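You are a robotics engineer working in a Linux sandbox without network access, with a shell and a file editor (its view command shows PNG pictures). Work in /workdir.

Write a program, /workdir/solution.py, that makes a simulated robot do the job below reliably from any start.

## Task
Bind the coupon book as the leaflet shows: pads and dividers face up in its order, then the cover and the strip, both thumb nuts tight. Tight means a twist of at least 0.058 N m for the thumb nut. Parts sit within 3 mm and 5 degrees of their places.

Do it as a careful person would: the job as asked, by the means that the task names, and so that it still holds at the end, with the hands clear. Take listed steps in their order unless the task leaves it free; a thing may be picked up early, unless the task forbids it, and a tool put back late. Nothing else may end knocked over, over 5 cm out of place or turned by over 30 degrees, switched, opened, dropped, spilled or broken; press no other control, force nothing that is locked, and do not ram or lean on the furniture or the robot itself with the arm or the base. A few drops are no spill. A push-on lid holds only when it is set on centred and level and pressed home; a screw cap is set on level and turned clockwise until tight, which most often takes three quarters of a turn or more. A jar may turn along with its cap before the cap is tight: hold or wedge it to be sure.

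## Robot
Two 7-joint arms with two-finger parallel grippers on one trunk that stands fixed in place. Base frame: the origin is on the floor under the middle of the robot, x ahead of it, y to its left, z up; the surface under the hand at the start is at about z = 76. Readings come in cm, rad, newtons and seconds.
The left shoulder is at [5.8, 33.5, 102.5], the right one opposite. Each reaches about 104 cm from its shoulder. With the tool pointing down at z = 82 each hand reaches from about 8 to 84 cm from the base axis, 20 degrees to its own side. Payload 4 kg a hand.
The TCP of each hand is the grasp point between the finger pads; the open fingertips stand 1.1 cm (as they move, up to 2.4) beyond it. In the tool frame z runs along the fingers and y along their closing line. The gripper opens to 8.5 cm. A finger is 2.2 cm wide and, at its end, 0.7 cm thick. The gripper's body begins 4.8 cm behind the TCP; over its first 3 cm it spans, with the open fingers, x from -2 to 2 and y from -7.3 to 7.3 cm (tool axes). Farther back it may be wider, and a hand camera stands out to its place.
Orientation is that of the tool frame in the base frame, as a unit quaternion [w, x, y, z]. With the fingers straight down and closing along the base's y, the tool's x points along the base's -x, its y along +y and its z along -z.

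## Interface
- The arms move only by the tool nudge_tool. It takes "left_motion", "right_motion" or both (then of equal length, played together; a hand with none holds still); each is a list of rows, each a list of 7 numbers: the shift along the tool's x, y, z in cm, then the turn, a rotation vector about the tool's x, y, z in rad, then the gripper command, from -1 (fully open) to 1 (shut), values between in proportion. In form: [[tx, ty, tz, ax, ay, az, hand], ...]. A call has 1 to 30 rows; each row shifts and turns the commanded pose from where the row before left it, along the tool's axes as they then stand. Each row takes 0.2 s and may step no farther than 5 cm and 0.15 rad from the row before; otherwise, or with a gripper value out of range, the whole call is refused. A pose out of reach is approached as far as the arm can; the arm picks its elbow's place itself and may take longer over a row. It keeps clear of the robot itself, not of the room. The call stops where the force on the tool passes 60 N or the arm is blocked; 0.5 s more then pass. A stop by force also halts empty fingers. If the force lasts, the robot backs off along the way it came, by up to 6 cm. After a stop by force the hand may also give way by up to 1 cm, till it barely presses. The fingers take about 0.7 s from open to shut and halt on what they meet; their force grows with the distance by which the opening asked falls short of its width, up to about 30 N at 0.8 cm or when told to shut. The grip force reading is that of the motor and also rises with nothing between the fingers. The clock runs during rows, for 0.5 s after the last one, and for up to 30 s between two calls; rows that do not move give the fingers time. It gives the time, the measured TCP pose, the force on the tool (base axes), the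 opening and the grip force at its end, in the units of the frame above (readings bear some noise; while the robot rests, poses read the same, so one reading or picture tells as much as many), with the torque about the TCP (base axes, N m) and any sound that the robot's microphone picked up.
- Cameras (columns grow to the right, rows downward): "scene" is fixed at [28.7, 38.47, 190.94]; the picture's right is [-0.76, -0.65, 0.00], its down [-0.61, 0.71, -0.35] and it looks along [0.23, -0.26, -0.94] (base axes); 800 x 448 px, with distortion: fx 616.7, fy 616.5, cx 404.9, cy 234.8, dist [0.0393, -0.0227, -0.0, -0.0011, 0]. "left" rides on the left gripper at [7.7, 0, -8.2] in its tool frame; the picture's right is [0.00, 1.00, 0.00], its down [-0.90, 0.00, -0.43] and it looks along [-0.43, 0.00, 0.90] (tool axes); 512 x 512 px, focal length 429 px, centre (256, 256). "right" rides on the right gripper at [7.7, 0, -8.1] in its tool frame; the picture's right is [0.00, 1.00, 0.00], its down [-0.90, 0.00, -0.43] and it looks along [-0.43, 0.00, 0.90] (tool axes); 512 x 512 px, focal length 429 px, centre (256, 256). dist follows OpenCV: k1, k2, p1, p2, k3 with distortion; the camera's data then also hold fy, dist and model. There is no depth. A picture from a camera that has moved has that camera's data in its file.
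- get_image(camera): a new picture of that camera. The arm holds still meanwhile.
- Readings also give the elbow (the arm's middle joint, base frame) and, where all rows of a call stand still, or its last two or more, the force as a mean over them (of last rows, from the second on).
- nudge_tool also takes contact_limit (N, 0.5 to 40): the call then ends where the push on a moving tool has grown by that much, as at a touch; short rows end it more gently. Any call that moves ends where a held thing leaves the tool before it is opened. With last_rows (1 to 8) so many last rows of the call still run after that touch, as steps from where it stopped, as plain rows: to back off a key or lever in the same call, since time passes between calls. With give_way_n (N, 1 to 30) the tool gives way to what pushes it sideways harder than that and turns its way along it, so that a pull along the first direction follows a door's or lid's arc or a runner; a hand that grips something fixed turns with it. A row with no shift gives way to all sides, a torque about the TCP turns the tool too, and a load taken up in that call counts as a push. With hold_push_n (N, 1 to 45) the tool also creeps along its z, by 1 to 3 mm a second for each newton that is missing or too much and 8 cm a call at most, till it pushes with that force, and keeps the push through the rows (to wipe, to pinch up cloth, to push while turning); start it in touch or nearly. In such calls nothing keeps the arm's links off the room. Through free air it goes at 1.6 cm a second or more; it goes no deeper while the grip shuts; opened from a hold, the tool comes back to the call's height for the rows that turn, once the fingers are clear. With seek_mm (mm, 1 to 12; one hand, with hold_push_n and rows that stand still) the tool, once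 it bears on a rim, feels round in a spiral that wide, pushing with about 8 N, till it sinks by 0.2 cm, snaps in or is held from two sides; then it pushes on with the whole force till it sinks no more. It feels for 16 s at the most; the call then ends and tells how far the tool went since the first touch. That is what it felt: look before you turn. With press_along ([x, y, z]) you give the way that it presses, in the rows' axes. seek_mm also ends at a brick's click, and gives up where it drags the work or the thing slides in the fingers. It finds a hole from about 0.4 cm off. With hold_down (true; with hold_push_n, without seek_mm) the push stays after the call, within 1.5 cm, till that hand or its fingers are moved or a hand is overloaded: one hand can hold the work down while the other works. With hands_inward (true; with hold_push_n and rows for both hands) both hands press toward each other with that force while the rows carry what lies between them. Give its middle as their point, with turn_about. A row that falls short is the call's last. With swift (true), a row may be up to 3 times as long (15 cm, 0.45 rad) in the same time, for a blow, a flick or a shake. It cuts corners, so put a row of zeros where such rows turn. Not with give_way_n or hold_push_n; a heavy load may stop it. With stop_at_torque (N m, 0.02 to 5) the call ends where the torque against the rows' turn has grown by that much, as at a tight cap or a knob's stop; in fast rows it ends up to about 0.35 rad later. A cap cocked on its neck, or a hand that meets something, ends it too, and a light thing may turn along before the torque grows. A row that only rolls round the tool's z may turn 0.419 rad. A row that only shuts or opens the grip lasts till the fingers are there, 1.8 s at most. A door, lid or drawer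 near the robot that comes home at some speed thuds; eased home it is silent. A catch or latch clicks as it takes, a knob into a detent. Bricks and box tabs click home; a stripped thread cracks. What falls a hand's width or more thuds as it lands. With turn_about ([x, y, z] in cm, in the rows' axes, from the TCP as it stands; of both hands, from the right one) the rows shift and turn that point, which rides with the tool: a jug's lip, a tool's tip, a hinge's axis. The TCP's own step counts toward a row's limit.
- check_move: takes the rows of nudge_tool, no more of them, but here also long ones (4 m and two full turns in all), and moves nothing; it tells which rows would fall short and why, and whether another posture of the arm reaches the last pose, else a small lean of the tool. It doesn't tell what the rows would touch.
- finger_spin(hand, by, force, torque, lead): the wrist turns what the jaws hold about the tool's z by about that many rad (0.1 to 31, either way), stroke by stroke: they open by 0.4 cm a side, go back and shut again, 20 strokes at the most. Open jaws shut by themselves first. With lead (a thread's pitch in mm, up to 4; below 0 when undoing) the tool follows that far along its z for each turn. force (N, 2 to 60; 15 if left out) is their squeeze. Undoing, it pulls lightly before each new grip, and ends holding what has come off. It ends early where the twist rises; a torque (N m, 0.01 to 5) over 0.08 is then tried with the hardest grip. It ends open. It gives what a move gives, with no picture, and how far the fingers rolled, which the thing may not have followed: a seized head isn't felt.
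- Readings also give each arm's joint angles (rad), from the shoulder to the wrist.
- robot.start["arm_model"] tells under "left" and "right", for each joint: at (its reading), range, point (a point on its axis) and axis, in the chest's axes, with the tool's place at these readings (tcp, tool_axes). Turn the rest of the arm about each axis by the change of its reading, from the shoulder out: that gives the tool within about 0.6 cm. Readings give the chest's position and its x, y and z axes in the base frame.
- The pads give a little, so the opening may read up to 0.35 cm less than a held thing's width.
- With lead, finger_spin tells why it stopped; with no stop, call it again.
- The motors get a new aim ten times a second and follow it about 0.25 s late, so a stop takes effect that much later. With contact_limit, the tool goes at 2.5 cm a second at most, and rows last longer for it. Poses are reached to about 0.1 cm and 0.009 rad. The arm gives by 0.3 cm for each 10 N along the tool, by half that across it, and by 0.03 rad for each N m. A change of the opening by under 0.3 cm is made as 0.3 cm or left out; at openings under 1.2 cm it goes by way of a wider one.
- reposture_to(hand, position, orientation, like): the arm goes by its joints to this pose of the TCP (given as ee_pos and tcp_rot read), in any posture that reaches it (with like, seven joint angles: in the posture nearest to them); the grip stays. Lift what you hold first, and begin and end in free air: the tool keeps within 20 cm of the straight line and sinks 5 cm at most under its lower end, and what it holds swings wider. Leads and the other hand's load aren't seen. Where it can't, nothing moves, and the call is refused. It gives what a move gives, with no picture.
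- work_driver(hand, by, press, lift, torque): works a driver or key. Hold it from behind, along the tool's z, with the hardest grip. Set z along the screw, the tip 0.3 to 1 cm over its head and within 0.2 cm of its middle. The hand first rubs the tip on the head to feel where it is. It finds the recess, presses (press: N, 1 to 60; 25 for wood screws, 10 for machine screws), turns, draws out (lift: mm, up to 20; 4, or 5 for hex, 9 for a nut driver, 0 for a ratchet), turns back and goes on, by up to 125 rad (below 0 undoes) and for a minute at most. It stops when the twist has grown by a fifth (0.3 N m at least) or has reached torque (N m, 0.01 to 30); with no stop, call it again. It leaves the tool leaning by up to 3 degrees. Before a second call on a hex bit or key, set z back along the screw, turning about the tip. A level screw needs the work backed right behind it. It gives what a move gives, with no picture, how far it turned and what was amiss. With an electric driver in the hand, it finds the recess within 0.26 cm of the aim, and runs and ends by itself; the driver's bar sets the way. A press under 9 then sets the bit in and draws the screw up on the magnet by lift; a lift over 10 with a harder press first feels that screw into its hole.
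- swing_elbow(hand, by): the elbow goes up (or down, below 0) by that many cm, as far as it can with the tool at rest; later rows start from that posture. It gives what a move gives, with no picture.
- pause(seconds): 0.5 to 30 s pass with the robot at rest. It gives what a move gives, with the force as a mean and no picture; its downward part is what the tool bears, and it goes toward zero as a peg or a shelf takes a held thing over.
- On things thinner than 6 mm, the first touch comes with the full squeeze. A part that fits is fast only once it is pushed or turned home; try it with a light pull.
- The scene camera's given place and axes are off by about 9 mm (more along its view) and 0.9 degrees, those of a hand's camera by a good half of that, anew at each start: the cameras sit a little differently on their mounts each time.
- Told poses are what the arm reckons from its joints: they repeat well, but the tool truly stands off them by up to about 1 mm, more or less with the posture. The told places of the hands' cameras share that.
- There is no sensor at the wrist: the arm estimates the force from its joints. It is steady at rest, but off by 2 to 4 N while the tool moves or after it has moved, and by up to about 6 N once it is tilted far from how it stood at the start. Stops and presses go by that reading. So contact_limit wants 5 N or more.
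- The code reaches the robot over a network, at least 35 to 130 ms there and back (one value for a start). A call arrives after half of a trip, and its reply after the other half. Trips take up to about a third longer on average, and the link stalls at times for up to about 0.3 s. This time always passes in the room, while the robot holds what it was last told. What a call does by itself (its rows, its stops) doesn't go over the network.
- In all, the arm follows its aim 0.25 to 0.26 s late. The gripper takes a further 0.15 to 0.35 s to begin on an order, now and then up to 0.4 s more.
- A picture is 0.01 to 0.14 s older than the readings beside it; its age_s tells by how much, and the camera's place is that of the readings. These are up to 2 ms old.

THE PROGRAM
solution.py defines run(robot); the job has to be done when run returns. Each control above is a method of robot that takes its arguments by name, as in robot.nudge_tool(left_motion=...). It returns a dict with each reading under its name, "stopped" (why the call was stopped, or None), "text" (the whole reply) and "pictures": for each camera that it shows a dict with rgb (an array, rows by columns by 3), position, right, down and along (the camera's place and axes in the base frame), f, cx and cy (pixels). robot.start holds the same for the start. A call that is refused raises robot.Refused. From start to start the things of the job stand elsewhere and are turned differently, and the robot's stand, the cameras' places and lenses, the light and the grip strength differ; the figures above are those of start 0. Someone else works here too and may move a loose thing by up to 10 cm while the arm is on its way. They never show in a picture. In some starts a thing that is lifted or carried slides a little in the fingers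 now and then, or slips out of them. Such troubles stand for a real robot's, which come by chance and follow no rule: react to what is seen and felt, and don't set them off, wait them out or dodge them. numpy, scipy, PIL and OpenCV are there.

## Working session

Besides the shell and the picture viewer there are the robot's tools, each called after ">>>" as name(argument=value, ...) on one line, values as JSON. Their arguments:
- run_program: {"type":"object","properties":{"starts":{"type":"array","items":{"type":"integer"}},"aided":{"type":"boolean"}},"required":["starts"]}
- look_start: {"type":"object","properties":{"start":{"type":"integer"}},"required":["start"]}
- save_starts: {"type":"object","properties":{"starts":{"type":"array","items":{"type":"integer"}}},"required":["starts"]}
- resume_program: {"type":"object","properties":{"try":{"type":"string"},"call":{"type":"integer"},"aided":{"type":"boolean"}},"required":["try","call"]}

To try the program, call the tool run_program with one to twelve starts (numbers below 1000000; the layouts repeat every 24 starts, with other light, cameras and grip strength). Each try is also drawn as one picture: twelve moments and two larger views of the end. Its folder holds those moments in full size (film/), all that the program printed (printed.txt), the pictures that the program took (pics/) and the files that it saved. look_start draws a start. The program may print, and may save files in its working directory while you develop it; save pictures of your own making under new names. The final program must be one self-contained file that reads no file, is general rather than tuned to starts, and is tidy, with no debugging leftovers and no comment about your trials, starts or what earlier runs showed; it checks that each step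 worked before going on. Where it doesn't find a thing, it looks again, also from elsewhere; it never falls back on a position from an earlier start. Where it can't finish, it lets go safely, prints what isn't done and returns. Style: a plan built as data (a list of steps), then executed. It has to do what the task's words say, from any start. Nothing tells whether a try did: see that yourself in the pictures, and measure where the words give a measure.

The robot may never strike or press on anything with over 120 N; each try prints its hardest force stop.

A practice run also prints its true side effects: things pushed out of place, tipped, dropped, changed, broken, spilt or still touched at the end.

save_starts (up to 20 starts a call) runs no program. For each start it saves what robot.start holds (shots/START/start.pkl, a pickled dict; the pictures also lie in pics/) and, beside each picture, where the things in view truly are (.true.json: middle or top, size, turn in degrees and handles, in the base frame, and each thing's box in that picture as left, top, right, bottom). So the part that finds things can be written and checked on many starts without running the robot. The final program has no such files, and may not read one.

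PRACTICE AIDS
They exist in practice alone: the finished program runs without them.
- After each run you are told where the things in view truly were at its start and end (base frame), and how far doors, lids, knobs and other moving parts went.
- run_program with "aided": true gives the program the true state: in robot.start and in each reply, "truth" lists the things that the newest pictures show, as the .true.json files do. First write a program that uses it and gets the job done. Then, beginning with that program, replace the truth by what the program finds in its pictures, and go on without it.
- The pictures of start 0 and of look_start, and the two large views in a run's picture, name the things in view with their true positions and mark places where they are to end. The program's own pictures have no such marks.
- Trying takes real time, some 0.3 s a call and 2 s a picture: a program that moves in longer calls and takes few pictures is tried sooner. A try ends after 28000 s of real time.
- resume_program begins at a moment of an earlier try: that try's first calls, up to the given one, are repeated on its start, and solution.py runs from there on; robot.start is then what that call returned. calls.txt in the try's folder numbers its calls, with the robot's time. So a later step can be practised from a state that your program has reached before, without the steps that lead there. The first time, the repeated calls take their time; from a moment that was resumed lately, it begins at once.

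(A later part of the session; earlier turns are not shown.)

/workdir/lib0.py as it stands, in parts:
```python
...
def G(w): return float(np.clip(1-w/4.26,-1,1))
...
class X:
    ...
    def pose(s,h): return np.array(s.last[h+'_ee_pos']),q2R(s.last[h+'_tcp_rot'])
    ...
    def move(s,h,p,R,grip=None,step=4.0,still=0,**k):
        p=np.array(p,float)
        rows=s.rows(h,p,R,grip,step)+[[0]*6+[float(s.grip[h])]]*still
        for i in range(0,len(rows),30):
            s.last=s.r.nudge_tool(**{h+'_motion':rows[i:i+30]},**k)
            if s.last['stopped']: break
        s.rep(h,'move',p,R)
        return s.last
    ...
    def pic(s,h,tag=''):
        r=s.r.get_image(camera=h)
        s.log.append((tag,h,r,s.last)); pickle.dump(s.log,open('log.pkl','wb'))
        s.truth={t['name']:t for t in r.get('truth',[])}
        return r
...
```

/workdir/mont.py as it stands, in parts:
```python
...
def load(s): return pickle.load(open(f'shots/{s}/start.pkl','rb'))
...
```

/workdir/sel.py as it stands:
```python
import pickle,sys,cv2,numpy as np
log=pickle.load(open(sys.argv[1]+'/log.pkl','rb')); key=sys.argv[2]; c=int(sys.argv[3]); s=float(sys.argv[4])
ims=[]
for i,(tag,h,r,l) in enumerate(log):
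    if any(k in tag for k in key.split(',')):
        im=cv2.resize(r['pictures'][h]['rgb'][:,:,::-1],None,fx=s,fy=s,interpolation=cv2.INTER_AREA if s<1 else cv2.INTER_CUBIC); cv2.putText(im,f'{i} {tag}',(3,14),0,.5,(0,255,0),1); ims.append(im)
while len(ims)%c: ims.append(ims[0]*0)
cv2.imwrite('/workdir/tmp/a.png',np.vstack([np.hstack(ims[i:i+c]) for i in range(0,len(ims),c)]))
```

>>> resume_program(try="runs/011_start14", call=171, aided=true)

```text
start 14: the program ran to its end; ended at 601 s after 35 calls; force stops 0; side effects: book cover is still touched; picture: runs/014_start14/film.png
truly, at the start (base frame, cm): blue coupon pad middle [40.0, 23.0, 77.7], turned -90.0 degrees; teal tab divider middle [40.0, 58.4, 77.5], turned -90.0 degrees; green coupon pad middle [48.7, 75.5, 77.7], turned -90.0 degrees; brown tab divider middle [48.7, 5.9, 77.5], turned -90.0 degrees; yellow coupon pad middle [40.0, 6.5, 77.7], turned -90.0 degrees; red tab divider middle [31.3, 74.9, 77.5], turned -90.0 degrees; orange coupon pad middle [31.3, 59.0, 77.7], turned -90.0 degrees; white tab divider middle [48.7, 22.4, 77.5], turned -90.0 degrees; pink coupon pad middle [40.0, 75.5, 77.7], turned -90.0 degrees; floral front cover middle [31.3, 23.0, 77.5], turned -90.0 degrees; binding strip middle [48.7, 59.0, 77.5], turned -90.0 degrees; thumb nut middle [34.7, 40.9, 77.2], turned 139.0 degrees; thumb nut middle [46.1, 50.9, 77.2], turned 54.0 degrees; book leaflet middle [62.6, 40.9, 89.3], turned -90.0 degrees; back cover middle [44.5, 41.0, 79.3], turned -90.0 degrees; box lid middle [62.0, 4.0, 85.7], turned -90.0 degrees
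truly, at the end (base frame, cm): blue coupon pad middle [44.4, 41.2, 77.2], turned -94.0 degrees; teal tab divider middle [44.3, 40.6, 77.6], turned -94.0 degrees; green coupon pad middle [44.4, 41.2, 77.9], turned -95.0 degrees; brown tab divider middle [44.3, 40.6, 78.3], turned -95.0 degrees; yellow coupon pad middle [44.4, 41.1, 78.7], turned -94.0 degrees; red tab divider middle [44.4, 40.6, 79.1], turned -94.0 degrees; orange coupon pad middle [44.4, 41.1, 79.5], turned -94.0 degrees; white tab divider middle [44.4, 40.5, 79.8], turned -94.0 degrees; pink coupon pad middle [44.5, 41.2, 80.2], turned -94.0 degrees; floral front cover middle [44.4, 41.1, 80.6], turned -94.0 degrees; binding strip middle [46.2, 41.0, 80.9], turned -94.0 degrees; thumb nut middle [46.5, 45.0, 81.7], turned -156.0 degrees; thumb nut middle [46.1, 50.9, 77.2], turned 54.0 degrees; back cover middle [44.4, 41.2, 79.3], turned -94.0 degrees; grey work board middle [39.5, 41.0, 76.7], turned -90.0 degrees; book leaflet middle [62.6, 40.9, 89.3], turned -90.0 degrees
led: 3.002', 'strokes: 3']
   TRUTH [('thumb nut', [46.1, 45.1, 81.9], 73.0, 0, [81.2, 82.5]), ('back cover', [44.4, 41.0, 79.3], -89.0, 0, [76.6, 82.0])]
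spin 3 0.06 [46.11, 45.18, 83.86] F [-0.2, 0.5, 0.0] [-1.4, -0.4, 2.9] w 2.49 0.1 q7 2.445 yaw -158.3 None ['time_s: 436.0', 'fingers rolled: 3.002', 'strokes: 3']
   TRUTH [('thumb nut', [46.1, 45.1, 81.8], -98.0, 0, [81.2, 82.5]), ('back cover', [44.4, 41.1, 79.3], -89.0, 0, [76.6, 82.0])]
spin 3 0.075 [46.1, 45.21, 83.81] F [-0.4, -0.3, -0.8] [-1.2, -0.4, 3.2] w 2.49 0.0 q7 2.335 yaw -150.3 None ['time_s: 459.5', 'fingers rolled: 3.002', 'strokes: 3']
   TRUTH [('thumb nut', [46.3, 45.2, 81.8], 90.0, 0, [81.2, 82.4]), ('back cover', [44.5, 41.2, 79.3], -90.0, 0, [76.6, 82.0])]
spin 3 0.1 [46.12, 45.33, 83.81] F [0.2, 0.4, -1.1] [-1.2, -0.7, 3.1] w 2.49 0.1 q7 2.22 yaw -142.6 None ['time_s: 483.9', 'fingers rolled: 3.002', 'strokes: 3']
   TRUTH [('thumb nut', [46.1, 45.3, 81.8], -81.0, 0, [81.1, 82.4]), ('back cover', [44.4, 41.2, 79.3], -89.0, 0, [76.6, 82.0])]
spin 3 0.13 [46.07, 45.31, 83.7] F [-0.4, 0.8, -0.1] [-1.3, -0.7, 3.4] w 2.49 0.1 q7 2.958 yaw 165.5 None ['time_s: 501.0', 'fingers rolled: 3.002', 'strokes: 2']
   TRUTH [('thumb nut', [46.1, 45.2, 81.7], 107.0, 0, [81.1, 82.3]), ('back cover', [44.4, 41.2, 79.3], -89.0, 0, [76.6, 82.0])]
spin 3 0.17 [45.96, 45.3, 83.69] F [-0.6, 0.5, -0.6] [-1.5, -0.6, 3.7] w 2.49 0.0 q7 2.843 yaw 173.3 None ['time_s: 525.0', 'fingers rolled: 3.002', 'strokes: 3']
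   TRUTH [('thumb nut', [46.0, 45.3, 81.7], -63.0, 0, [81.1, 82.3]), ('back cover', [44.3, 41.2, 79.3], -89.0, 0, [76.6, 82.0])]
spin 3 0.22 [45.97, 45.23, 83.68] F [-0.6, -0.8, 0.3] [-1.3, -0.5, 3.8] w 2.49 0.2 q7 2.719 yaw -178.4 None ['time_s: 550.8', 'fingers rolled: 3.002', 'strokes: 3']
   TRUTH [('thumb nut', [46.3, 45.2, 81.7], -153.0, 0, [81.0, 82.3]), ('back cover', [44.5, 41.2, 79.3], -91.0, 0, [76.6, 82.0])]
spin 3 0.3 [46.08, 44.97, 83.7] F [-0.9, 0.2, -0.1] [-1.0, -1.1, 3.9] w 2.49 0.1 q7 2.601 yaw -170.3 None ['time_s: 577.4', 'fingers rolled: 3.002', 'strokes: 3']
   TRUTH [('thumb nut', [46.5, 45.0, 81.7], -155.0, 0, [81.0, 82.3]), ('back cover', [44.5, 41.1, 79.3], -93.0, 0, [76.6, 82.0])]
spin 3 0.45 [46.22, 44.97, 83.73] F [-1.5, -0.9, 0.2] [-0.8, -1.4, 3.3] w 2.49 0.0 q7 2.475 yaw -162.2 None ['time_s: 601.1', 'fingers rolled: 3.002', 'strokes: 3']
   TRUTH [('thumb nut', [46.5, 45.0, 81.7], -156.0, 0, [81.0, 82.3]), ('back cover', [44.4, 41.2, 79.3], -94.0, 0, [76.6, 82.0])]
```

```bash
cd /workdir; cut -c1-330 runs/014_start14/printed.txt | head -22; python3 sel.py runs/014_start14 'hold,spin' 5 0.5
```

```text
repost [34.27, 20.09, 94.74] F [0.2, -0.4, 1.8] [0.2, -0.4, 1.8] w 0.0 15.8 q7 1.398 yaw 150.4 None ['time_s: 255.4']
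move r [42.25 34.19 83.33] err [0.011 0.074 0.078] rot [ 0.09 -0.15  0.12] F [-1.0, 0.1, 0.3] M [0.02, -0.24, 0.05] w 0.0 15.9 stop None q [ 1.22  0.98  0.21  1.7   0.08 -0.62  1.33]  t 258.0
hold [42.24, 34.25, 82.52] F [-1.1, -2.1, 9.5] [-1.1, -2.1, 9.5] w 0.0 15.6 q7 1.333 yaw 150.7 None ['time_s: 261.0', "right joints allow a turn about the tool's z of: [6.283, -2.967]"]
   TRUTH [('thumb nut', [46.2, 44.9, 82.2], 141.0, 0, [81.6, 82.8]), ('back cover', [44.4, 40.9, 79.3], -90.0, 0, [76.6, 82.0])]
spin 6.3 0.07 [46.45, 44.98, 84.32] F [-1.4, -0.3, -0.2] [-0.6, -0.2, 9.7] w 2.49 0.1 q7 1.557 yaw -91.1 None ['time_s: 283.2', 'fingers rolled: 6.301', 'strokes: 3']
   TRUTH [('thumb nut', [46.5, 44.8, 82.1], 142.0, 0, [81.5, 82.7]), ('back cover', [44.6, 40.9, 79.3], -91.0, 0, [76.6, 82.0])]
spin 6.3 0.07 [46.44, 45.01, 84.2] F [-1.0, -0.3, -0.7] [-1.4, -0.6, 9.6] w 2.49 0.1 q7 1.55 yaw -92.4 None ['time_s: 315.5', 'fingers rolled: 6.301', 'strokes: 4']
   TRUTH [('thumb nut', [46.4, 44.9, 82.0], 143.0, 0, [81.4, 82.7]), ('back cover', [44.6, 40.9, 79.3], -91.0, 0, [76.6, 82.0])]
spin 5 0.07 [46.37, 45.01, 84.06] F [-1.6, -0.3, -0.4] [-1.3, 0.1, 9.5] w 2.49 0.1 q7 3.023 yaw 161.6 None ['time_s: 336.8', 'fingers rolled: 4.992', 'strokes: 3']
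   TRUTH [('thumb nut', [46.4, 44.9, 82.0], -142.0, 0, [81.4, 82.6]), ('back cover', [44.6, 40.9, 79.3], -91.0, 0, [76.6, 82.0])]
REF the controller broke the call off; the robot may have moved
spin 3 0.02 [46.27, 45.08, 84.06] F [-0.4, 0.1, -0.3] [-1.2, -0.3, 2.0] w 1.56 29.1 q7 2.787 yaw 178.1 None ['time_s: 363.1']
   TRUTH [('thumb nut', [46.3, 45.0, 81.9], 55.0, 0, [81.3, 82.6]), ('back cover', [44.5, 41.0, 79.3], -90.0, 0, [76.6, 82.0])]
spin 3 0.03 [46.22, 45.12, 83.99] F [-0.9, -0.9, -0.8] [-1.4, 0.0, 2.3] w 2.49 0.0 q7 2.67 yaw -174.1 None ['time_s: 388.3', 'fingers rolled: 3.002', 'strokes: 3']
   TRUTH [('thumb nut', [46.2, 45.0, 81.9], -116.0, 0, [81.3, 82.5]), ('back cover', [44.4, 41.0, 79.3], -90.0, 0, [76.6, 82.0])]
spin 3 0.045 [46.11, 45.16, 83.95] F [-0.2, 0.3, 1.3] [-1.2, -0.2, 2.3] w 2.49 0.1 q7 2.553 yaw -166.0 None ['time_s: 412.2', 'fingers rolled: 3.002', 'strokes: 3']
   TRUTH [('thumb nut', [46.1, 45.1, 81.9], 73.0, 0, [81.2, 82.5]), ('back cover', [44.4, 41.0, 79.3], -89.0, 0, [76.6, 82.0])]
spin 3 0.06 [46.11, 45.18, 83.86] F [-0.2, 0.5, 0.0] [-1.4, -0.4, 2.9] w 2.49 0.1 q7 2.445 yaw -158.3 None ['time_s: 436.0', 'fingers rolled: 3.002', 'strokes: 3']
   TRUTH [('thumb nut', [46.1, 45.1, 81.8], -98.0, 0, [81.2, 82.5]), ('back cover', [44.4, 41.1, 79.3], -89.0, 0, [76.6, 82.0])]
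spin 3 0.075 [46.1, 45.21, 83.81] F [-0.4, -0.3, -0.8] [-1.2, -0.4, 3.2] w 2.49 0.0 q7 2.335 yaw -150.3 None ['time_s: 459.5', 'fingers rolled: 3.002', 'strokes: 3']
   TRUTH [('thumb nut', [46.3, 45.2, 81.8], 90.0, 0, [81.2, 82.4]), ('back cover', [44.5, 41.2, 79.3], -90.0, 0, [76.6, 82.0])]
spin 3 0.1 [46.12, 45.33, 83.81] F [0.2, 0.4, -1.1] [-1.2, -0.7, 3.1] w 2.49 0.1 q7 2.22 yaw -142.6 None ['time_s: 483.9', 'fingers rolled: 3.002', 'strokes: 3']
```

View /workdir/tmp/a.png

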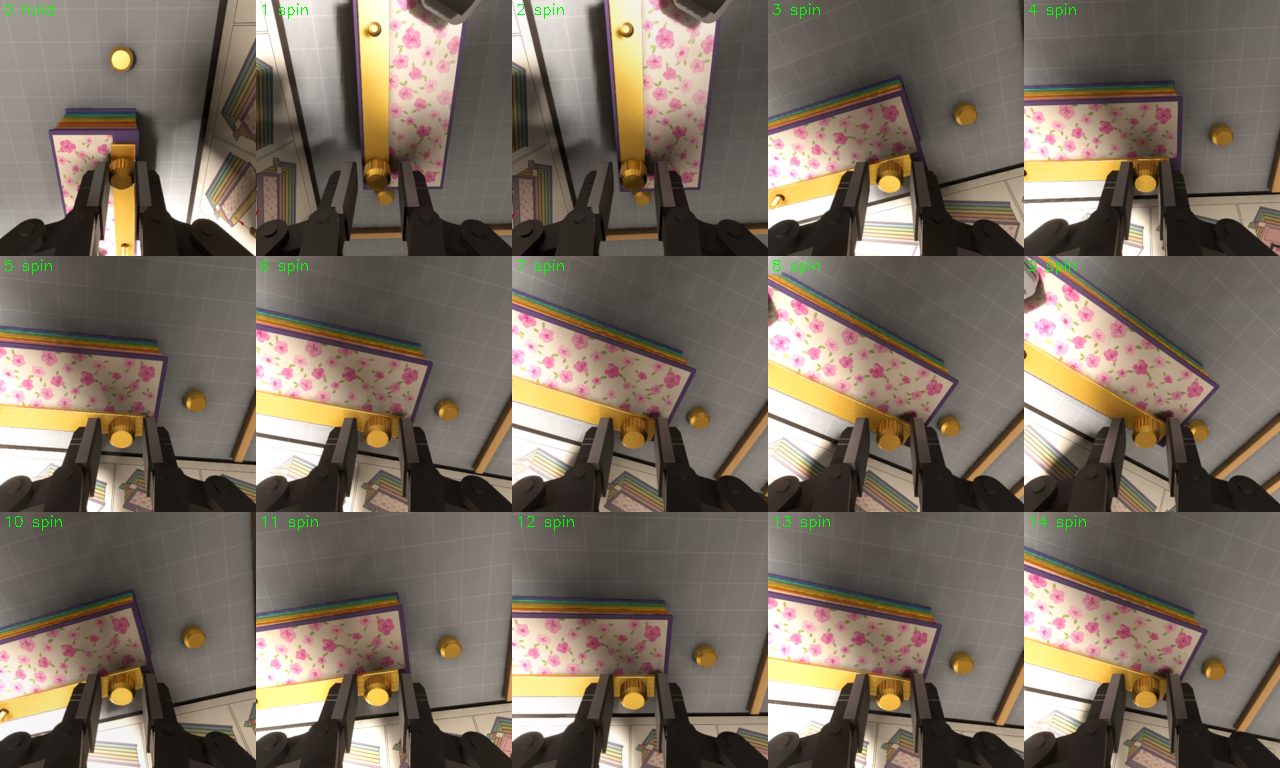

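```bash
cd /workdir; sed -n 170,178p runs/014_start14/calls.txt | tr '\n' ';'; cp lib0.py solution.py; cat >> solution.py <<'EOF'
def tr(x,h,tag):
    r=x.pic(h,tag); print('   TRUTH',[(t['name'],t['centre'],t['yaw'],t['tilt'],t['foot_top_z']) for t in r['truth'] if ('nut' in t['name'] and t['centre'][2]>79) or 'back' in t['name']])
def run(robot):
    x=X(robot); h='left'; g=1.0; go=G(2.4); D=[]
    def nd(rows,**k): x.last=robot.nudge_tool(left_motion=rows,**k); return x.last
    nd([[0]*6+[go]]); nd([[0,0,0,0,0,-.19,go]]*10)
    for k in range(13):
        gg=g if k<11 else go
        nd([[0]*6+[gg]]); m=[]
        for i in range(18):
            L=nd([[0,0,.08*.25/6.283*(k<10),0,0,.25,gg]]); m.append(L['left_moment'][2]); D.append((k,i,L['left_moment'],L['left_wrist_force'],L['left_joint angles'],L['left_ee_pos'],L['left_tcp_rot'],L['left_grip_force']))
        print(k,np.round(m,2),'mean %.3f'%np.mean(m),L['left_grip_force'],L['left_ee_pos'],L['left_joint angles'][6],L['stopped'],L['right_wrist_force'],L['time_s'],[l for l in L['text'].split('\n') if 'sound' in l])
        nd([[0]*6+[go]]); tr(x,h,'st'); nd([[0,0,0,0,0,-.375,go]]*12)
    pickle.dump(D,open('D.pkl','wb'))
EOF
```

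```text
170 243.4 s nudge_tool;171 246.0 s nudge_tool;172 248.2 s nudge_tool;173 255.4 s reposture_to;174 258.0 s nudge_tool;175 261.0 s nudge_tool;176 261.1 s get_image;177 283.2 s finger_spin;178 283.3 s get_image;
```

>>> resume_program(try="runs/014_start14", call=175, aided=true)

```text
start 14: the program ran to its end; ended at 551 s after 288 calls; force stops 0; side effects: book cover is still touched; picture: runs/015_start14/film.png
truly, at the start (base frame, cm): blue coupon pad middle [40.0, 23.0, 77.7], turned -90.0 degrees; teal tab divider middle [40.0, 58.4, 77.5], turned -90.0 degrees; green coupon pad middle [48.7, 75.5, 77.7], turned -90.0 degrees; brown tab divider middle [48.7, 5.9, 77.5], turned -90.0 degrees; yellow coupon pad middle [40.0, 6.5, 77.7], turned -90.0 degrees; red tab divider middle [31.3, 74.9, 77.5], turned -90.0 degrees; orange coupon pad middle [31.3, 59.0, 77.7], turned -90.0 degrees; white tab divider middle [48.7, 22.4, 77.5], turned -90.0 degrees; pink coupon pad middle [40.0, 75.5, 77.7], turned -90.0 degrees; floral front cover middle [31.3, 23.0, 77.5], turned -90.0 degrees; binding strip middle [48.7, 59.0, 77.5], turned -90.0 degrees; thumb nut middle [34.7, 40.9, 77.2], turned 139.0 degrees; thumb nut middle [46.1, 50.9, 77.2], turned 54.0 degrees; book leaflet middle [62.6, 40.9, 89.3], turned -90.0 degrees; back cover middle [44.5, 41.0, 79.3], turned -90.0 degrees; box lid middle [62.0, 4.0, 85.7], turned -90.0 degrees
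truly, at the end (base frame, cm): blue coupon pad middle [44.5, 40.9, 77.2], turned -91.0 degrees; teal tab divider middle [44.5, 40.3, 77.6], turned -91.0 degrees; green coupon pad middle [44.5, 40.9, 77.9], turned -91.0 degrees; brown tab divider middle [44.5, 40.3, 78.3], turned -91.0 degrees; yellow coupon pad middle [44.5, 40.9, 78.7], turned -90.0 degrees; red tab divider middle [44.5, 40.3, 79.1], turned -90.0 degrees; orange coupon pad middle [44.5, 40.9, 79.5], turned -91.0 degrees; white tab divider middle [44.5, 40.3, 79.8], turned -91.0 degrees; pink coupon pad middle [44.5, 41.0, 80.2], turned -91.0 degrees; floral front cover middle [44.5, 41.0, 80.6], turned -91.0 degrees; binding strip middle [46.3, 41.0, 80.9], turned -91.0 degrees; thumb nut middle [46.3, 44.9, 81.7], turned 38.0 degrees; thumb nut middle [46.1, 50.9, 77.2], turned 54.0 degrees; back cover middle [44.5, 40.9, 79.3], turned -91.0 degrees; grey work board middle [39.5, 41.0, 76.7], turned -90.0 degrees; book leaflet middle [62.6, 40.9, 89.3], turned -90.0 degrees
9  0.19  0.09  0.19 -0.12  0.15  0.13 -0.01  0.02 -0.08  0.07  0.22 -0.05  0.1   0.17  0.27] mean 0.092 29.0 [46.29, 44.9, 84.38] 1.157 None [0.0, -1.6, 10.1] 396.3 []
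   TRUTH [('thumb nut', [46.2, 44.9, 81.9], 37.0, 0, [81.2, 82.5]), ('back cover', [44.4, 40.9, 79.3], -90.0, 0, [76.6, 82.0])]
6 [ 0.1   0.05  0.02  0.19  0.2  -0.07  0.09  0.05  0.03  0.26 -0.09  0.07  0.14 -0.15  0.13  0.17 -0.01  0.12] mean 0.072 28.5 [46.27, 44.91, 84.4] 1.157 None [0.1, -0.9, 10.3] 418.6 []
   TRUTH [('thumb nut', [46.2, 44.9, 81.8], 139.0, 0, [81.2, 82.4]), ('back cover', [44.4, 40.9, 79.3], -90.0, 0, [76.6, 82.0])]
7 [ 0.12  0.18 -0.07 -0.06  0.24  0.14  0.1  -0.01 -0.04  0.12 -0.01  0.12  0.03  0.06 -0.02  0.03  0.28  0.03] mean 0.069 19.0 [46.3, 45.0, 84.76] 1.15 None [0.8, 0.0, 9.6] 440.3 []
   TRUTH [('thumb nut', [46.3, 44.9, 81.7], -114.0, 0, [81.1, 82.4]), ('back cover', [44.5, 40.9, 79.3], -90.0, 0, [76.6, 82.0])]
8 [ 0.07  0.25  0.11  0.14  0.22  0.13  0.08  0.14 -0.09 -0.03  0.06  0.01  0.06  0.13  0.11 -0.03  0.03  0.06] mean 0.081 23.5 [46.46, 45.05, 84.79] 1.166 None [0.5, -0.3, 10.0] 462.3 []
   TRUTH [('thumb nut', [46.3, 44.9, 81.7], 62.0, 0, [81.1, 82.3]), ('back cover', [44.5, 40.9, 79.3], -90.0, 0, [76.6, 82.0])]
9 [ 0.06  0.18  0.05  0.13  0.06  0.   -0.08  0.29 -0.02  0.05 -0.14  0.09  0.07  0.12  0.16  0.21  0.   -0.08] mean 0.064 23.5 [46.51, 45.05, 84.79] 1.04 None [0.5, 0.0, 10.0] 483.4 []
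   TRUTH [('thumb nut', [46.3, 44.9, 81.7], 41.0, 0, [81.1, 82.3]), ('back cover', [44.5, 40.9, 79.3], -90.0, 0, [76.6, 82.0])]
10 [-0.05  0.13  0.14  0.18 -0.02  0.08  0.18 -0.02  0.07  0.07  0.04 -0.01  0.14  0.11 -0.02 -0.02  0.01  0.06] mean 0.059 23.6 [46.51, 45.03, 84.83] 0.967 None [0.6, 0.2, 10.2] 504.4 []
   TRUTH [('thumb nut', [46.3, 44.9, 81.7], 38.0, 0, [81.1, 82.3]), ('back cover', [44.5, 40.9, 79.3], -91.0, 0, [76.6, 82.0])]
11 [ 0.01  0.06  0.27  0.09  0.04  0.    0.   -0.02  0.11  0.03  0.06  0.08  0.29 -0.05  0.06 -0.04  0.09  0.24] mean 0.073 0.0 [46.5, 45.01, 84.82] 0.942 None [0.4, 0.0, 10.2] 525.4 []
   TRUTH [('thumb nut', [46.3, 44.9, 81.7], 38.0, 0, [81.1, 82.3]), ('back cover', [44.5, 40.9, 79.3], -91.0, 0, [76.6, 82.0])]
12 [-0.05  0.07  0.03  0.19  0.14  0.11  0.06  0.13  0.16 -0.14  0.13  0.14 -0.01 -0.11  0.13  0.   -0.04  0.09] mean 0.057 0.0 [46.46, 45.05, 84.81] 0.942 None [0.3, 0.2, 10.5] 545.5 []
   TRUTH [('thumb nut', [46.3, 44.9, 81.7], 38.0, 0, [81.1, 82.3]), ('back cover', [44.5, 40.9, 79.3], -91.0, 0, [76.6, 82.0])]
```

```bash
cd /workdir; cut -c1-300 runs/015_start14/printed.txt
```

```text
0 [ 0.    0.24  0.14 -0.07  0.16 -0.06 -0.02  0.14  0.18  0.12  0.04  0.19  0.2   0.06  0.11  0.03 -0.06  0.2 ] mean 0.089 28.7 [46.31, 44.89, 84.42] 1.075 None [-1.3, -1.7, 9.1] 281.4 []
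   TRUTH [('thumb nut', [46.3, 44.9, 82.1], -117.0, 0, [81.5, 82.8]), ('back cover', [44.5, 40.9, 79.3], -90.0, 0, [76.6, 82.0])]
1 [ 0.18 -0.01  0.13  0.15 -0.13  0.31  0.08 -0.01  0.24  0.05  0.17  0.02  0.1   0.2   0.17  0.12  0.11  0.13] mean 0.112 29.3 [46.28, 44.88, 84.39] 1.169 None [-0.8, -0.6, 10.3] 304.6 []
   TRUTH [('thumb nut', [46.2, 45.0, 82.1], -15.0, 0, [81.5, 82.7]), ('back cover', [44.4, 41.0, 79.3], -90.0, 0, [76.6, 82.0])]
2 [ 0.08  0.12  0.08  0.07  0.04  0.02 -0.1   0.11 -0.07  0.28 -0.02 -0.08  0.05  0.08  0.11  0.09  0.15  0.27] mean 0.071 28.5 [46.25, 44.93, 84.42] 1.161 None [-0.3, 0.0, 9.2] 327.9 []
   TRUTH [('thumb nut', [46.2, 44.9, 82.0], 89.0, 0, [81.4, 82.7]), ('back cover', [44.4, 40.9, 79.3], -90.0, 0, [76.6, 82.0])]
3 [ 0.22  0.19  0.07  0.25  0.06  0.16  0.03 -0.07  0.04  0.01  0.1  -0.03  0.05  0.09  0.02  0.23  0.17  0.  ] mean 0.088 28.7 [46.27, 44.9, 84.45] 1.161 None [0.8, 0.1, 9.4] 351.0 []
   TRUTH [('thumb nut', [46.2, 45.0, 82.0], -168.0, 0, [81.3, 82.6]), ('back cover', [44.4, 40.9, 79.3], -90.0, 0, [76.6, 82.0])]
4 [ 0.11 -0.21 -0.01  0.09 -0.04 -0.06  0.02 -0.02  0.1  -0.11  0.16  0.04  0.03  0.07 -0.02  0.11  0.03  0.06] mean 0.019 28.9 [46.31, 44.91, 84.4] 1.154 None [-0.6, -1.2, 9.8] 373.6 []
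   TRUTH [('thumb nut', [46.3, 44.9, 81.9], -68.0, 0, [81.3, 82.5]), ('back cover', [44.5, 40.9, 79.3], -90.0, 0, [76.6, 82.0])]
5 [ 0.12  0.11  0.09  0.19  0.09  0.19 -0.12  0.15  0.13 -0.01  0.02 -0.08  0.07  0.22 -0.05  0.1   0.17  0.27] mean 0.092 29.0 [46.29, 44.9, 84.38] 1.157 None [0.0, -1.6, 10.1] 396.3 []
   TRUTH [('thumb nut', [46.2, 44.9, 81.9], 37.0, 0, [81.2, 82.5]), ('back cover', [44.4, 40.9, 79.3], -90.0, 0, [76.6, 82.0])]
6 [ 0.1   0.05  0.02  0.19  0.2  -0.07  0.09  0.05  0.03  0.26 -0.09  0.07  0.14 -0.15  0.13  0.17 -0.01  0.12] mean 0.072 28.5 [46.27, 44.91, 84.4] 1.157 None [0.1, -0.9, 10.3] 418.6 []
   TRUTH [('thumb nut', [46.2, 44.9, 81.8], 139.0, 0, [81.2, 82.4]), ('back cover', [44.4, 40.9, 79.3], -90.0, 0, [76.6, 82.0])]
7 [ 0.12  0.18 -0.07 -0.06  0.24  0.14  0.1  -0.01 -0.04  0.12 -0.01  0.12  0.03  0.06 -0.02  0.03  0.28  0.03] mean 0.069 19.0 [46.3, 45.0, 84.76] 1.15 None [0.8, 0.0, 9.6] 440.3 []
   TRUTH [('thumb nut', [46.3, 44.9, 81.7], -114.0, 0, [81.1, 82.4]), ('back cover', [44.5, 40.9, 79.3], -90.0, 0, [76.6, 82.0])]
8 [ 0.07  0.25  0.11  0.14  0.22  0.13  0.08  0.14 -0.09 -0.03  0.06  0.01  0.06  0.13  0.11 -0.03  0.03  0.06] mean 0.081 23.5 [46.46, 45.05, 84.79] 1.166 None [0.5, -0.3, 10.0] 462.3 []
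   TRUTH [('thumb nut', [46.3, 44.9, 81.7], 62.0, 0, [81.1, 82.3]), ('back cover', [44.5, 40.9, 79.3], -90.0, 0, [76.6, 82.0])]
9 [ 0.06  0.18  0.05  0.13  0.06  0.   -0.08  0.29 -0.02  0.05 -0.14  0.09  0.07  0.12  0.16  0.21  0.   -0.08] mean 0.064 23.5 [46.51, 45.05, 84.79] 1.04 None [0.5, 0.0, 10.0] 483.4 []
   TRUTH [('thumb nut', [46.3, 44.9, 81.7], 41.0, 0, [81.1, 82.3]), ('back cover', [44.5, 40.9, 79.3], -90.0, 0, [76.6, 82.0])]
10 [-0.05  0.13  0.14  0.18 -0.02  0.08  0.18 -0.02  0.07  0.07  0.04 -0.01  0.14  0.11 -0.02 -0.02  0.01  0.06] mean 0.059 23.6 [46.51, 45.03, 84.83] 0.967 None [0.6, 0.2, 10.2] 504.4 []
   TRUTH [('thumb nut', [46.3, 44.9, 81.7], 38.0, 0, [81.1, 82.3]), ('back cover', [44.5, 40.9, 79.3], -91.0, 0, [76.6, 82.0])]
11 [ 0.01  0.06  0.27  0.09  0.04  0.    0.   -0.02  0.11  0.03  0.06  0.08  0.29 -0.05  0.06 -0.04  0.09  0.24] mean 0.073 0.0 [46.5, 45.01, 84.82] 0.942 None [0.4, 0.0, 10.2] 525.4 []
   TRUTH [('thumb nut', [46.3, 44.9, 81.7], 38.0, 0, [81.1, 82.3]), ('back cover', [44.5, 40.9, 79.3], -91.0, 0, [76.6, 82.0])]
12 [-0.05  0.07  0.03  0.19  0.14  0.11  0.06  0.13  0.16 -0.14  0.13  0.14 -0.01 -0.11  0.13  0.   -0.04  0.09] mean 0.057 0.0 [46.46, 45.05, 84.81] 0.942 None [0.3, 0.2, 10.5] 545.5 []
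   TRUTH [('thumb nut', [46.3, 44.9, 81.7], 38.0, 0, [81.1, 82.3]), ('back cover', [44.5, 40.9, 79.3], -91.0, 0, [76.6, 82.0])]
```

```bash
cd /workdir; cp lib0.py solution.py; cat >> solution.py <<'EOF'
def tr(x,h,tag):
    r=x.pic(h,tag); print('   TRUTH',[(t['name'],t['centre'],t['yaw'],t['tilt'],t['foot_top_z']) for t in r['truth'] if ('nut' in t['name'] and t['centre'][2]>79) or 'back' in t['name']])
def run(robot):
    x=X(robot); h='left'; g=1.0; go=G(2.4); D=[]
    def nd(rows,**k): x.last=robot.nudge_tool(left_motion=rows,**k); return x.last
    nd([[0]*6+[go]]); x.grip[h]=go
    p,R=x.pose(h); x.move(h,[46.3,44.92,83.75],R,step=.3)
    for k in range(2):
        nd([[0]*6+[g]])
        for j in range(7):
            m=[nd([[0,0,0,0,0,.025,g]])['left_moment'][2] for i in range(25)]; L=x.last
            print(k,j,'mean %.3f sd %.3f'%(np.mean(m),np.std(m)),L['left_grip_force'],L['left_ee_pos'],L['left_joint angles'][6],L['stopped'],L['time_s'],[l for l in L['text'].split('\n') if 'sound' in l]); tr(x,h,'st')
        nd([[0]*6+[go]]); nd([[0,0,0,0,0,-.175,go]]*25)
    for j in range(2):
        m=[nd([[0,0,0,0,0,.025,go]])['left_moment'][2] for i in range(25)];print('open mean %.3f sd %.3f'%(np.mean(m),np.std(m)))
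    print(nd([[0,0,-3,0,0,0,go]])['left_ee_pos'])
    for d in (.004,.006,.014,.016):
        for k in range(3): L=nd([[0,0,-d,0,0,0,go]]*30)
        print(d,d*90,L['left_ee_pos'])
    for d in (.004,.014):
        for k in range(60): L=nd([[0,0,-d,0,0,0,go]])
        print('single',d,d*60,L['left_ee_pos'])
EOF
```

```text
(no output)
```

>>> resume_program(try="runs/015_start14", call=463, aided=true)

```text
start 14: the program ran to its end; ended at 1054 s after 555 calls; force stops 0; side effects: book cover is still touched; picture: runs/016_start14/film.png
truly, at the start (base frame, cm): blue coupon pad middle [40.0, 23.0, 77.7], turned -90.0 degrees; teal tab divider middle [40.0, 58.4, 77.5], turned -90.0 degrees; green coupon pad middle [48.7, 75.5, 77.7], turned -90.0 degrees; brown tab divider middle [48.7, 5.9, 77.5], turned -90.0 degrees; yellow coupon pad middle [40.0, 6.5, 77.7], turned -90.0 degrees; red tab divider middle [31.3, 74.9, 77.5], turned -90.0 degrees; orange coupon pad middle [31.3, 59.0, 77.7], turned -90.0 degrees; white tab divider middle [48.7, 22.4, 77.5], turned -90.0 degrees; pink coupon pad middle [40.0, 75.5, 77.7], turned -90.0 degrees; floral front cover middle [31.3, 23.0, 77.5], turned -90.0 degrees; binding strip middle [48.7, 59.0, 77.5], turned -90.0 degrees; thumb nut middle [34.7, 40.9, 77.2], turned 139.0 degrees; thumb nut middle [46.1, 50.9, 77.2], turned 54.0 degrees; book leaflet middle [62.6, 40.9, 89.3], turned -90.0 degrees; back cover middle [44.5, 41.0, 79.3], turned -90.0 degrees; box lid middle [62.0, 4.0, 85.7], turned -90.0 degrees
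truly, at the end (base frame, cm): blue coupon pad middle [44.5, 40.7, 77.2], turned -92.0 degrees; teal tab divider middle [44.4, 40.1, 77.6], turned -92.0 degrees; green coupon pad middle [44.5, 40.6, 77.9], turned -92.0 degrees; brown tab divider middle [44.4, 40.0, 78.3], turned -92.0 degrees; yellow coupon pad middle [44.5, 40.6, 78.7], turned -91.0 degrees; red tab divider middle [44.5, 40.1, 79.1], turned -92.0 degrees; orange coupon pad middle [44.4, 40.6, 79.4], turned -92.0 degrees; white tab divider middle [44.4, 40.0, 79.8], turned -92.0 degrees; pink coupon pad middle [44.5, 40.7, 80.2], turned -92.0 degrees; floral front cover middle [44.5, 40.7, 80.6], turned -92.0 degrees; binding strip middle [46.3, 40.6, 80.9], turned -92.0 degrees; thumb nut middle [46.4, 44.6, 81.7], turned 158.0 degrees; thumb nut middle [46.1, 50.9, 77.2], turned 54.0 degrees; back cover middle [44.5, 40.7, 79.3], turned -92.0 degrees; grey work board middle [39.5, 41.0, 76.7], turned -90.0 degrees; book leaflet middle [62.6, 40.9, 89.3], turned -90.0 degrees
 [76.6, 82.1])]
0 3 mean 0.123 sd 0.102 28.3 [46.38, 45.04, 83.8] -0.101 None 632.4 []
   TRUTH [('thumb nut', [46.2, 44.8, 81.7], -99.0, 0, [81.1, 82.3]), ('back cover', [44.4, 40.8, 79.3], -91.0, 0, [76.6, 82.1])]
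0 4 mean 0.131 sd 0.114 28.9 [46.32, 45.0, 83.79] 0.414 None 651.9 []
   TRUTH [('thumb nut', [46.1, 44.8, 81.7], -132.0, 0, [81.0, 82.3]), ('back cover', [44.3, 40.8, 79.3], -90.0, 0, [76.6, 82.1])]
0 5 mean 0.175 sd 0.082 28.7 [46.3, 44.97, 83.77] 0.923 None 671.5 []
   TRUTH [('thumb nut', [46.1, 44.9, 81.7], -167.0, 0, [81.0, 82.3]), ('back cover', [44.3, 40.9, 79.3], -90.0, 0, [76.6, 82.0])]
0 6 mean 0.136 sd 0.093 28.3 [46.31, 44.91, 83.76] 1.419 None 691.0 []
   TRUTH [('thumb nut', [46.2, 44.9, 81.7], 159.0, 0, [81.0, 82.3]), ('back cover', [44.3, 40.9, 79.3], -91.0, 0, [76.6, 82.0])]
1 0 mean 0.152 sd 0.089 29.1 [46.23, 44.95, 83.77] -1.747 None 718.5 []
   TRUTH [('thumb nut', [46.3, 44.8, 81.7], 158.0, 0, [81.0, 82.3]), ('back cover', [44.4, 40.9, 79.3], -92.0, 0, [76.6, 82.0])]
1 1 mean 0.178 sd 0.073 28.7 [46.36, 45.03, 83.78] -1.18 None 738.1 []
   TRUTH [('thumb nut', [46.7, 44.5, 81.7], 156.0, 0, [81.0, 82.3]), ('back cover', [44.6, 40.6, 79.3], -94.0, 0, [76.6, 82.1])]
1 2 mean 0.250 sd 0.082 28.6 [46.34, 45.08, 83.79] -0.637 None 757.6 []
   TRUTH [('thumb nut', [46.4, 44.5, 81.7], 157.0, 0, [81.0, 82.3]), ('back cover', [44.4, 40.6, 79.3], -93.0, 0, [76.6, 82.1])]
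1 3 mean 0.267 sd 0.072 28.7 [46.36, 44.93, 83.79] -0.099 None 777.3 []
   TRUTH [('thumb nut', [46.2, 44.6, 81.7], 158.0, 0, [81.0, 82.3]), ('back cover', [44.3, 40.7, 79.3], -92.0, 0, [76.6, 82.0])]
1 4 mean 0.216 sd 0.088 28.8 [46.31, 44.88, 83.78] 0.421 None 796.7 []
   TRUTH [('thumb nut', [46.2, 44.7, 81.7], 158.0, 0, [81.0, 82.3]), ('back cover', [44.3, 40.8, 79.3], -92.0, 0, [76.6, 82.0])]
1 5 mean 0.177 sd 0.088 29.2 [46.28, 44.88, 83.8] 0.925 None 816.2 []
   TRUTH [('thumb nut', [46.2, 44.7, 81.7], 158.0, 0, [81.0, 82.3]), ('back cover', [44.3, 40.8, 79.3], -92.0, 0, [76.6, 82.0])]
1 6 mean 0.212 sd 0.102 28.5 [46.27, 44.89, 83.79] 1.417 None 835.7 []
   TRUTH [('thumb nut', [46.4, 44.6, 81.7], 157.0, 0, [81.0, 82.3]), ('back cover', [44.4, 40.7, 79.3], -93.0, 0, [76.6, 82.0])]
open mean 0.063 sd 0.083
open mean 0.093 sd 0.102
[46.27, 44.82, 86.89]
0.004 0.36 [46.25, 44.87, 86.8]
0.006 0.54 [46.24, 44.84, 87.7]
0.014 1.26 [46.25, 44.86, 88.65]
0.016 1.44 [46.26, 44.85, 90.47]
single 0.004 0.24 [46.25, 44.86, 90.46]
single 0.014 0.84 [46.24, 44.84, 90.96]
```

```bash
cd /workdir; cut -c1-200 runs/016_start14/printed.txt
```

```text
move l [46.3  44.93 83.81] err [0.   0.01 0.06] rot [0. 0. 0.] F [-1.6, 1.0, -0.3] M [-0.09, -0.06, 0.19] w 2.4 0.0 stop None q [ 0.53  1.1   1.54  1.93 -1.13  1.38 -2.32]  t 552.7
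0 0 mean 0.104 sd 0.113 29.2 [46.27, 44.98, 83.81] -1.738 None 573.3 []
   TRUTH [('thumb nut', [46.3, 44.8, 81.7], 2.0, 0, [81.1, 82.3]), ('back cover', [44.5, 40.9, 79.3], -91.0, 0, [76.6, 82.0])]
0 1 mean 0.077 sd 0.077 28.8 [46.3, 44.97, 83.81] -1.182 None 592.9 []
   TRUTH [('thumb nut', [46.3, 44.7, 81.7], -32.0, 0, [81.1, 82.3]), ('back cover', [44.5, 40.8, 79.3], -91.0, 0, [76.6, 82.1])]
0 2 mean 0.092 sd 0.098 28.9 [46.35, 45.04, 83.81] -0.635 None 612.6 []
   TRUTH [('thumb nut', [46.3, 44.7, 81.7], -66.0, 0, [81.1, 82.3]), ('back cover', [44.4, 40.8, 79.3], -91.0, 0, [76.6, 82.1])]
0 3 mean 0.123 sd 0.102 28.3 [46.38, 45.04, 83.8] -0.101 None 632.4 []
   TRUTH [('thumb nut', [46.2, 44.8, 81.7], -99.0, 0, [81.1, 82.3]), ('back cover', [44.4, 40.8, 79.3], -91.0, 0, [76.6, 82.1])]
0 4 mean 0.131 sd 0.114 28.9 [46.32, 45.0, 83.79] 0.414 None 651.9 []
   TRUTH [('thumb nut', [46.1, 44.8, 81.7], -132.0, 0, [81.0, 82.3]), ('back cover', [44.3, 40.8, 79.3], -90.0, 0, [76.6, 82.1])]
0 5 mean 0.175 sd 0.082 28.7 [46.3, 44.97, 83.77] 0.923 None 671.5 []
   TRUTH [('thumb nut', [46.1, 44.9, 81.7], -167.0, 0, [81.0, 82.3]), ('back cover', [44.3, 40.9, 79.3], -90.0, 0, [76.6, 82.0])]
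0 6 mean 0.136 sd 0.093 28.3 [46.31, 44.91, 83.76] 1.419 None 691.0 []
   TRUTH [('thumb nut', [46.2, 44.9, 81.7], 159.0, 0, [81.0, 82.3]), ('back cover', [44.3, 40.9, 79.3], -91.0, 0, [76.6, 82.0])]
1 0 mean 0.152 sd 0.089 29.1 [46.23, 44.95, 83.77] -1.747 None 718.5 []
   TRUTH [('thumb nut', [46.3, 44.8, 81.7], 158.0, 0, [81.0, 82.3]), ('back cover', [44.4, 40.9, 79.3], -92.0, 0, [76.6, 82.0])]
1 1 mean 0.178 sd 0.073 28.7 [46.36, 45.03, 83.78] -1.18 None 738.1 []
   TRUTH [('thumb nut', [46.7, 44.5, 81.7], 156.0, 0, [81.0, 82.3]), ('back cover', [44.6, 40.6, 79.3], -94.0, 0, [76.6, 82.1])]
1 2 mean 0.250 sd 0.082 28.6 [46.34, 45.08, 83.79] -0.637 None 757.6 []
   TRUTH [('thumb nut', [46.4, 44.5, 81.7], 157.0, 0, [81.0, 82.3]), ('back cover', [44.4, 40.6, 79.3], -93.0, 0, [76.6, 82.1])]
1 3 mean 0.267 sd 0.072 28.7 [46.36, 44.93, 83.79] -0.099 None 777.3 []
   TRUTH [('thumb nut', [46.2, 44.6, 81.7], 158.0, 0, [81.0, 82.3]), ('back cover', [44.3, 40.7, 79.3], -92.0, 0, [76.6, 82.0])]
1 4 mean 0.216 sd 0.088 28.8 [46.31, 44.88, 83.78] 0.421 None 796.7 []
   TRUTH [('thumb nut', [46.2, 44.7, 81.7], 158.0, 0, [81.0, 82.3]), ('back cover', [44.3, 40.8, 79.3], -92.0, 0, [76.6, 82.0])]
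1 5 mean 0.177 sd 0.088 29.2 [46.28, 44.88, 83.8] 0.925 None 816.2 []
   TRUTH [('thumb nut', [46.2, 44.7, 81.7], 158.0, 0, [81.0, 82.3]), ('back cover', [44.3, 40.8, 79.3], -92.0, 0, [76.6, 82.0])]
1 6 mean 0.212 sd 0.102 28.5 [46.27, 44.89, 83.79] 1.417 None 835.7 []
   TRUTH [('thumb nut', [46.4, 44.6, 81.7], 157.0, 0, [81.0, 82.3]), ('back cover', [44.4, 40.7, 79.3], -93.0, 0, [76.6, 82.0])]
open mean 0.063 sd 0.083
open mean 0.093 sd 0.102
[46.27, 44.82, 86.89]
0.004 0.36 [46.25, 44.87, 86.8]
0.006 0.54 [46.24, 44.84, 87.7]
0.014 1.26 [46.25, 44.86, 88.65]
0.016 1.44 [46.26, 44.85, 90.47]
single 0.004 0.24 [46.25, 44.86, 90.46]
single 0.014 0.84 [46.24, 44.84, 90.96]
```

```bash
cd /workdir; python3 - <<'EOF'
import cv2,numpy as np,pickle
rows=[]
for s in (0,3,5,10,13,17,20,21):
    st=pickle.load(open(f'shots/{s}/start.pkl','rb')); P=st['pictures']
    a=cv2.resize(P['scene']['rgb'],(400,224),interpolation=cv2.INTER_AREA)
    l=cv2.resize(P['left']['rgb'],(224,224),interpolation=cv2.INTER_AREA); r=cv2.resize(P['right']['rgb'],(224,224),interpolation=cv2.INTER_AREA)
    rows.append(np.hstack([a,l,r]))
cv2.imwrite('tmp/a.png',np.hstack([np.vstack(rows[:4]),np.vstack(rows[4:])])[:,:,::-1])
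print({k:(v if k!='rgb' else v.shape) for k,v in P['scene'].items()}); print({k:(v if k!='rgb' else v.shape) for k,v in P['left'].items()}); print(st.keys()); print(st['arm_model']['left'])
EOF
```

```text
{'position': array([ 35.37,  39.43, 182.18]), 'right': array([-0.7762, -0.6304,  0.    ]), 'down': array([-0.5934,  0.7306, -0.3379]), 'along': array([ 0.213 , -0.2623, -0.9412]), 'f': 616.7, 'cx': 404.9, 'cy': 234.8, 'fy': 616.5, 'dist': array([ 0.0393, -0.0227, -0.    , -0.0011,  0.    ]), 'model': 'radial', 'age_s': 0.035, 'rgb': (448, 800, 3)}
{'position': array([ 41.22,  23.64, 110.57]), 'right': array([ 2.0e-04,  1.0e+00, -1.6e-03]), 'down': array([9.018e-01, 5.000e-04, 4.322e-01]), 'along': array([ 0.4322, -0.0015, -0.9018]), 'f': 428.6, 'cx': 256.0, 'cy': 256.0, 'age_s': 0.036, 'rgb': (512, 512, 3)}
dict_keys(['stopped', 'text', 'time_s', 'left_ee_pos', 'left_tcp_rot', 'left_wrist_force', 'left_moment', 'left_width', 'left_grip_force', 'left_joint angles', 'left_elbow', 'right_ee_pos', 'right_tcp_rot', 'right_wrist_force', 'right_moment', 'right_width', 'right_grip_force', 'right_joint angles', 'right_elbow', 'chest position', 'chest axes', 'pictures', 'arm_model'])
{'at': [-0.49306, 0.59219, -1.18997, 1.49871, 0.5524, 1.4214, 2.42252], 'range': [[-3.05433, 3.05433], [-2.19911, 2.19911], [-3.05433, 3.05433], [0.03491, 2.53073], [-3.05433, 3.05433], [-2.04204, 2.04204], [-3.05433, 3.05433]], 'point': [[6.0, 33.0, -12.84], [5.75, 33.47, 0.0], [15.79, 39.59, 17.46], [25.81, 44.71, 35.24], [41.01, 30.7, 32.51], [48.89, 23.79, 30.95], [48.91, 23.77, 14.2]], 'axis': [[0.0, 0.0, -1.0], [-0.4733, 0.8809, 0.0], [0.4917, 0.2642, 0.8297], [0.5025, 0.6921, -0.5182], [0.7447, -0.6509, -0.1471], [0.6582, 0.7528, 0.001], [0.0019, -0.0004, -1.0]], 'slides': [False, False, False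, False, False, False, False], 'tcp': [48.94, 23.77, 0.0], 'tool_axes': [[-1.0, -0.0007, -0.0019], [-0.0007, 1.0, -0.0004], [0.0019, -0.0004, -1.0]]}
```

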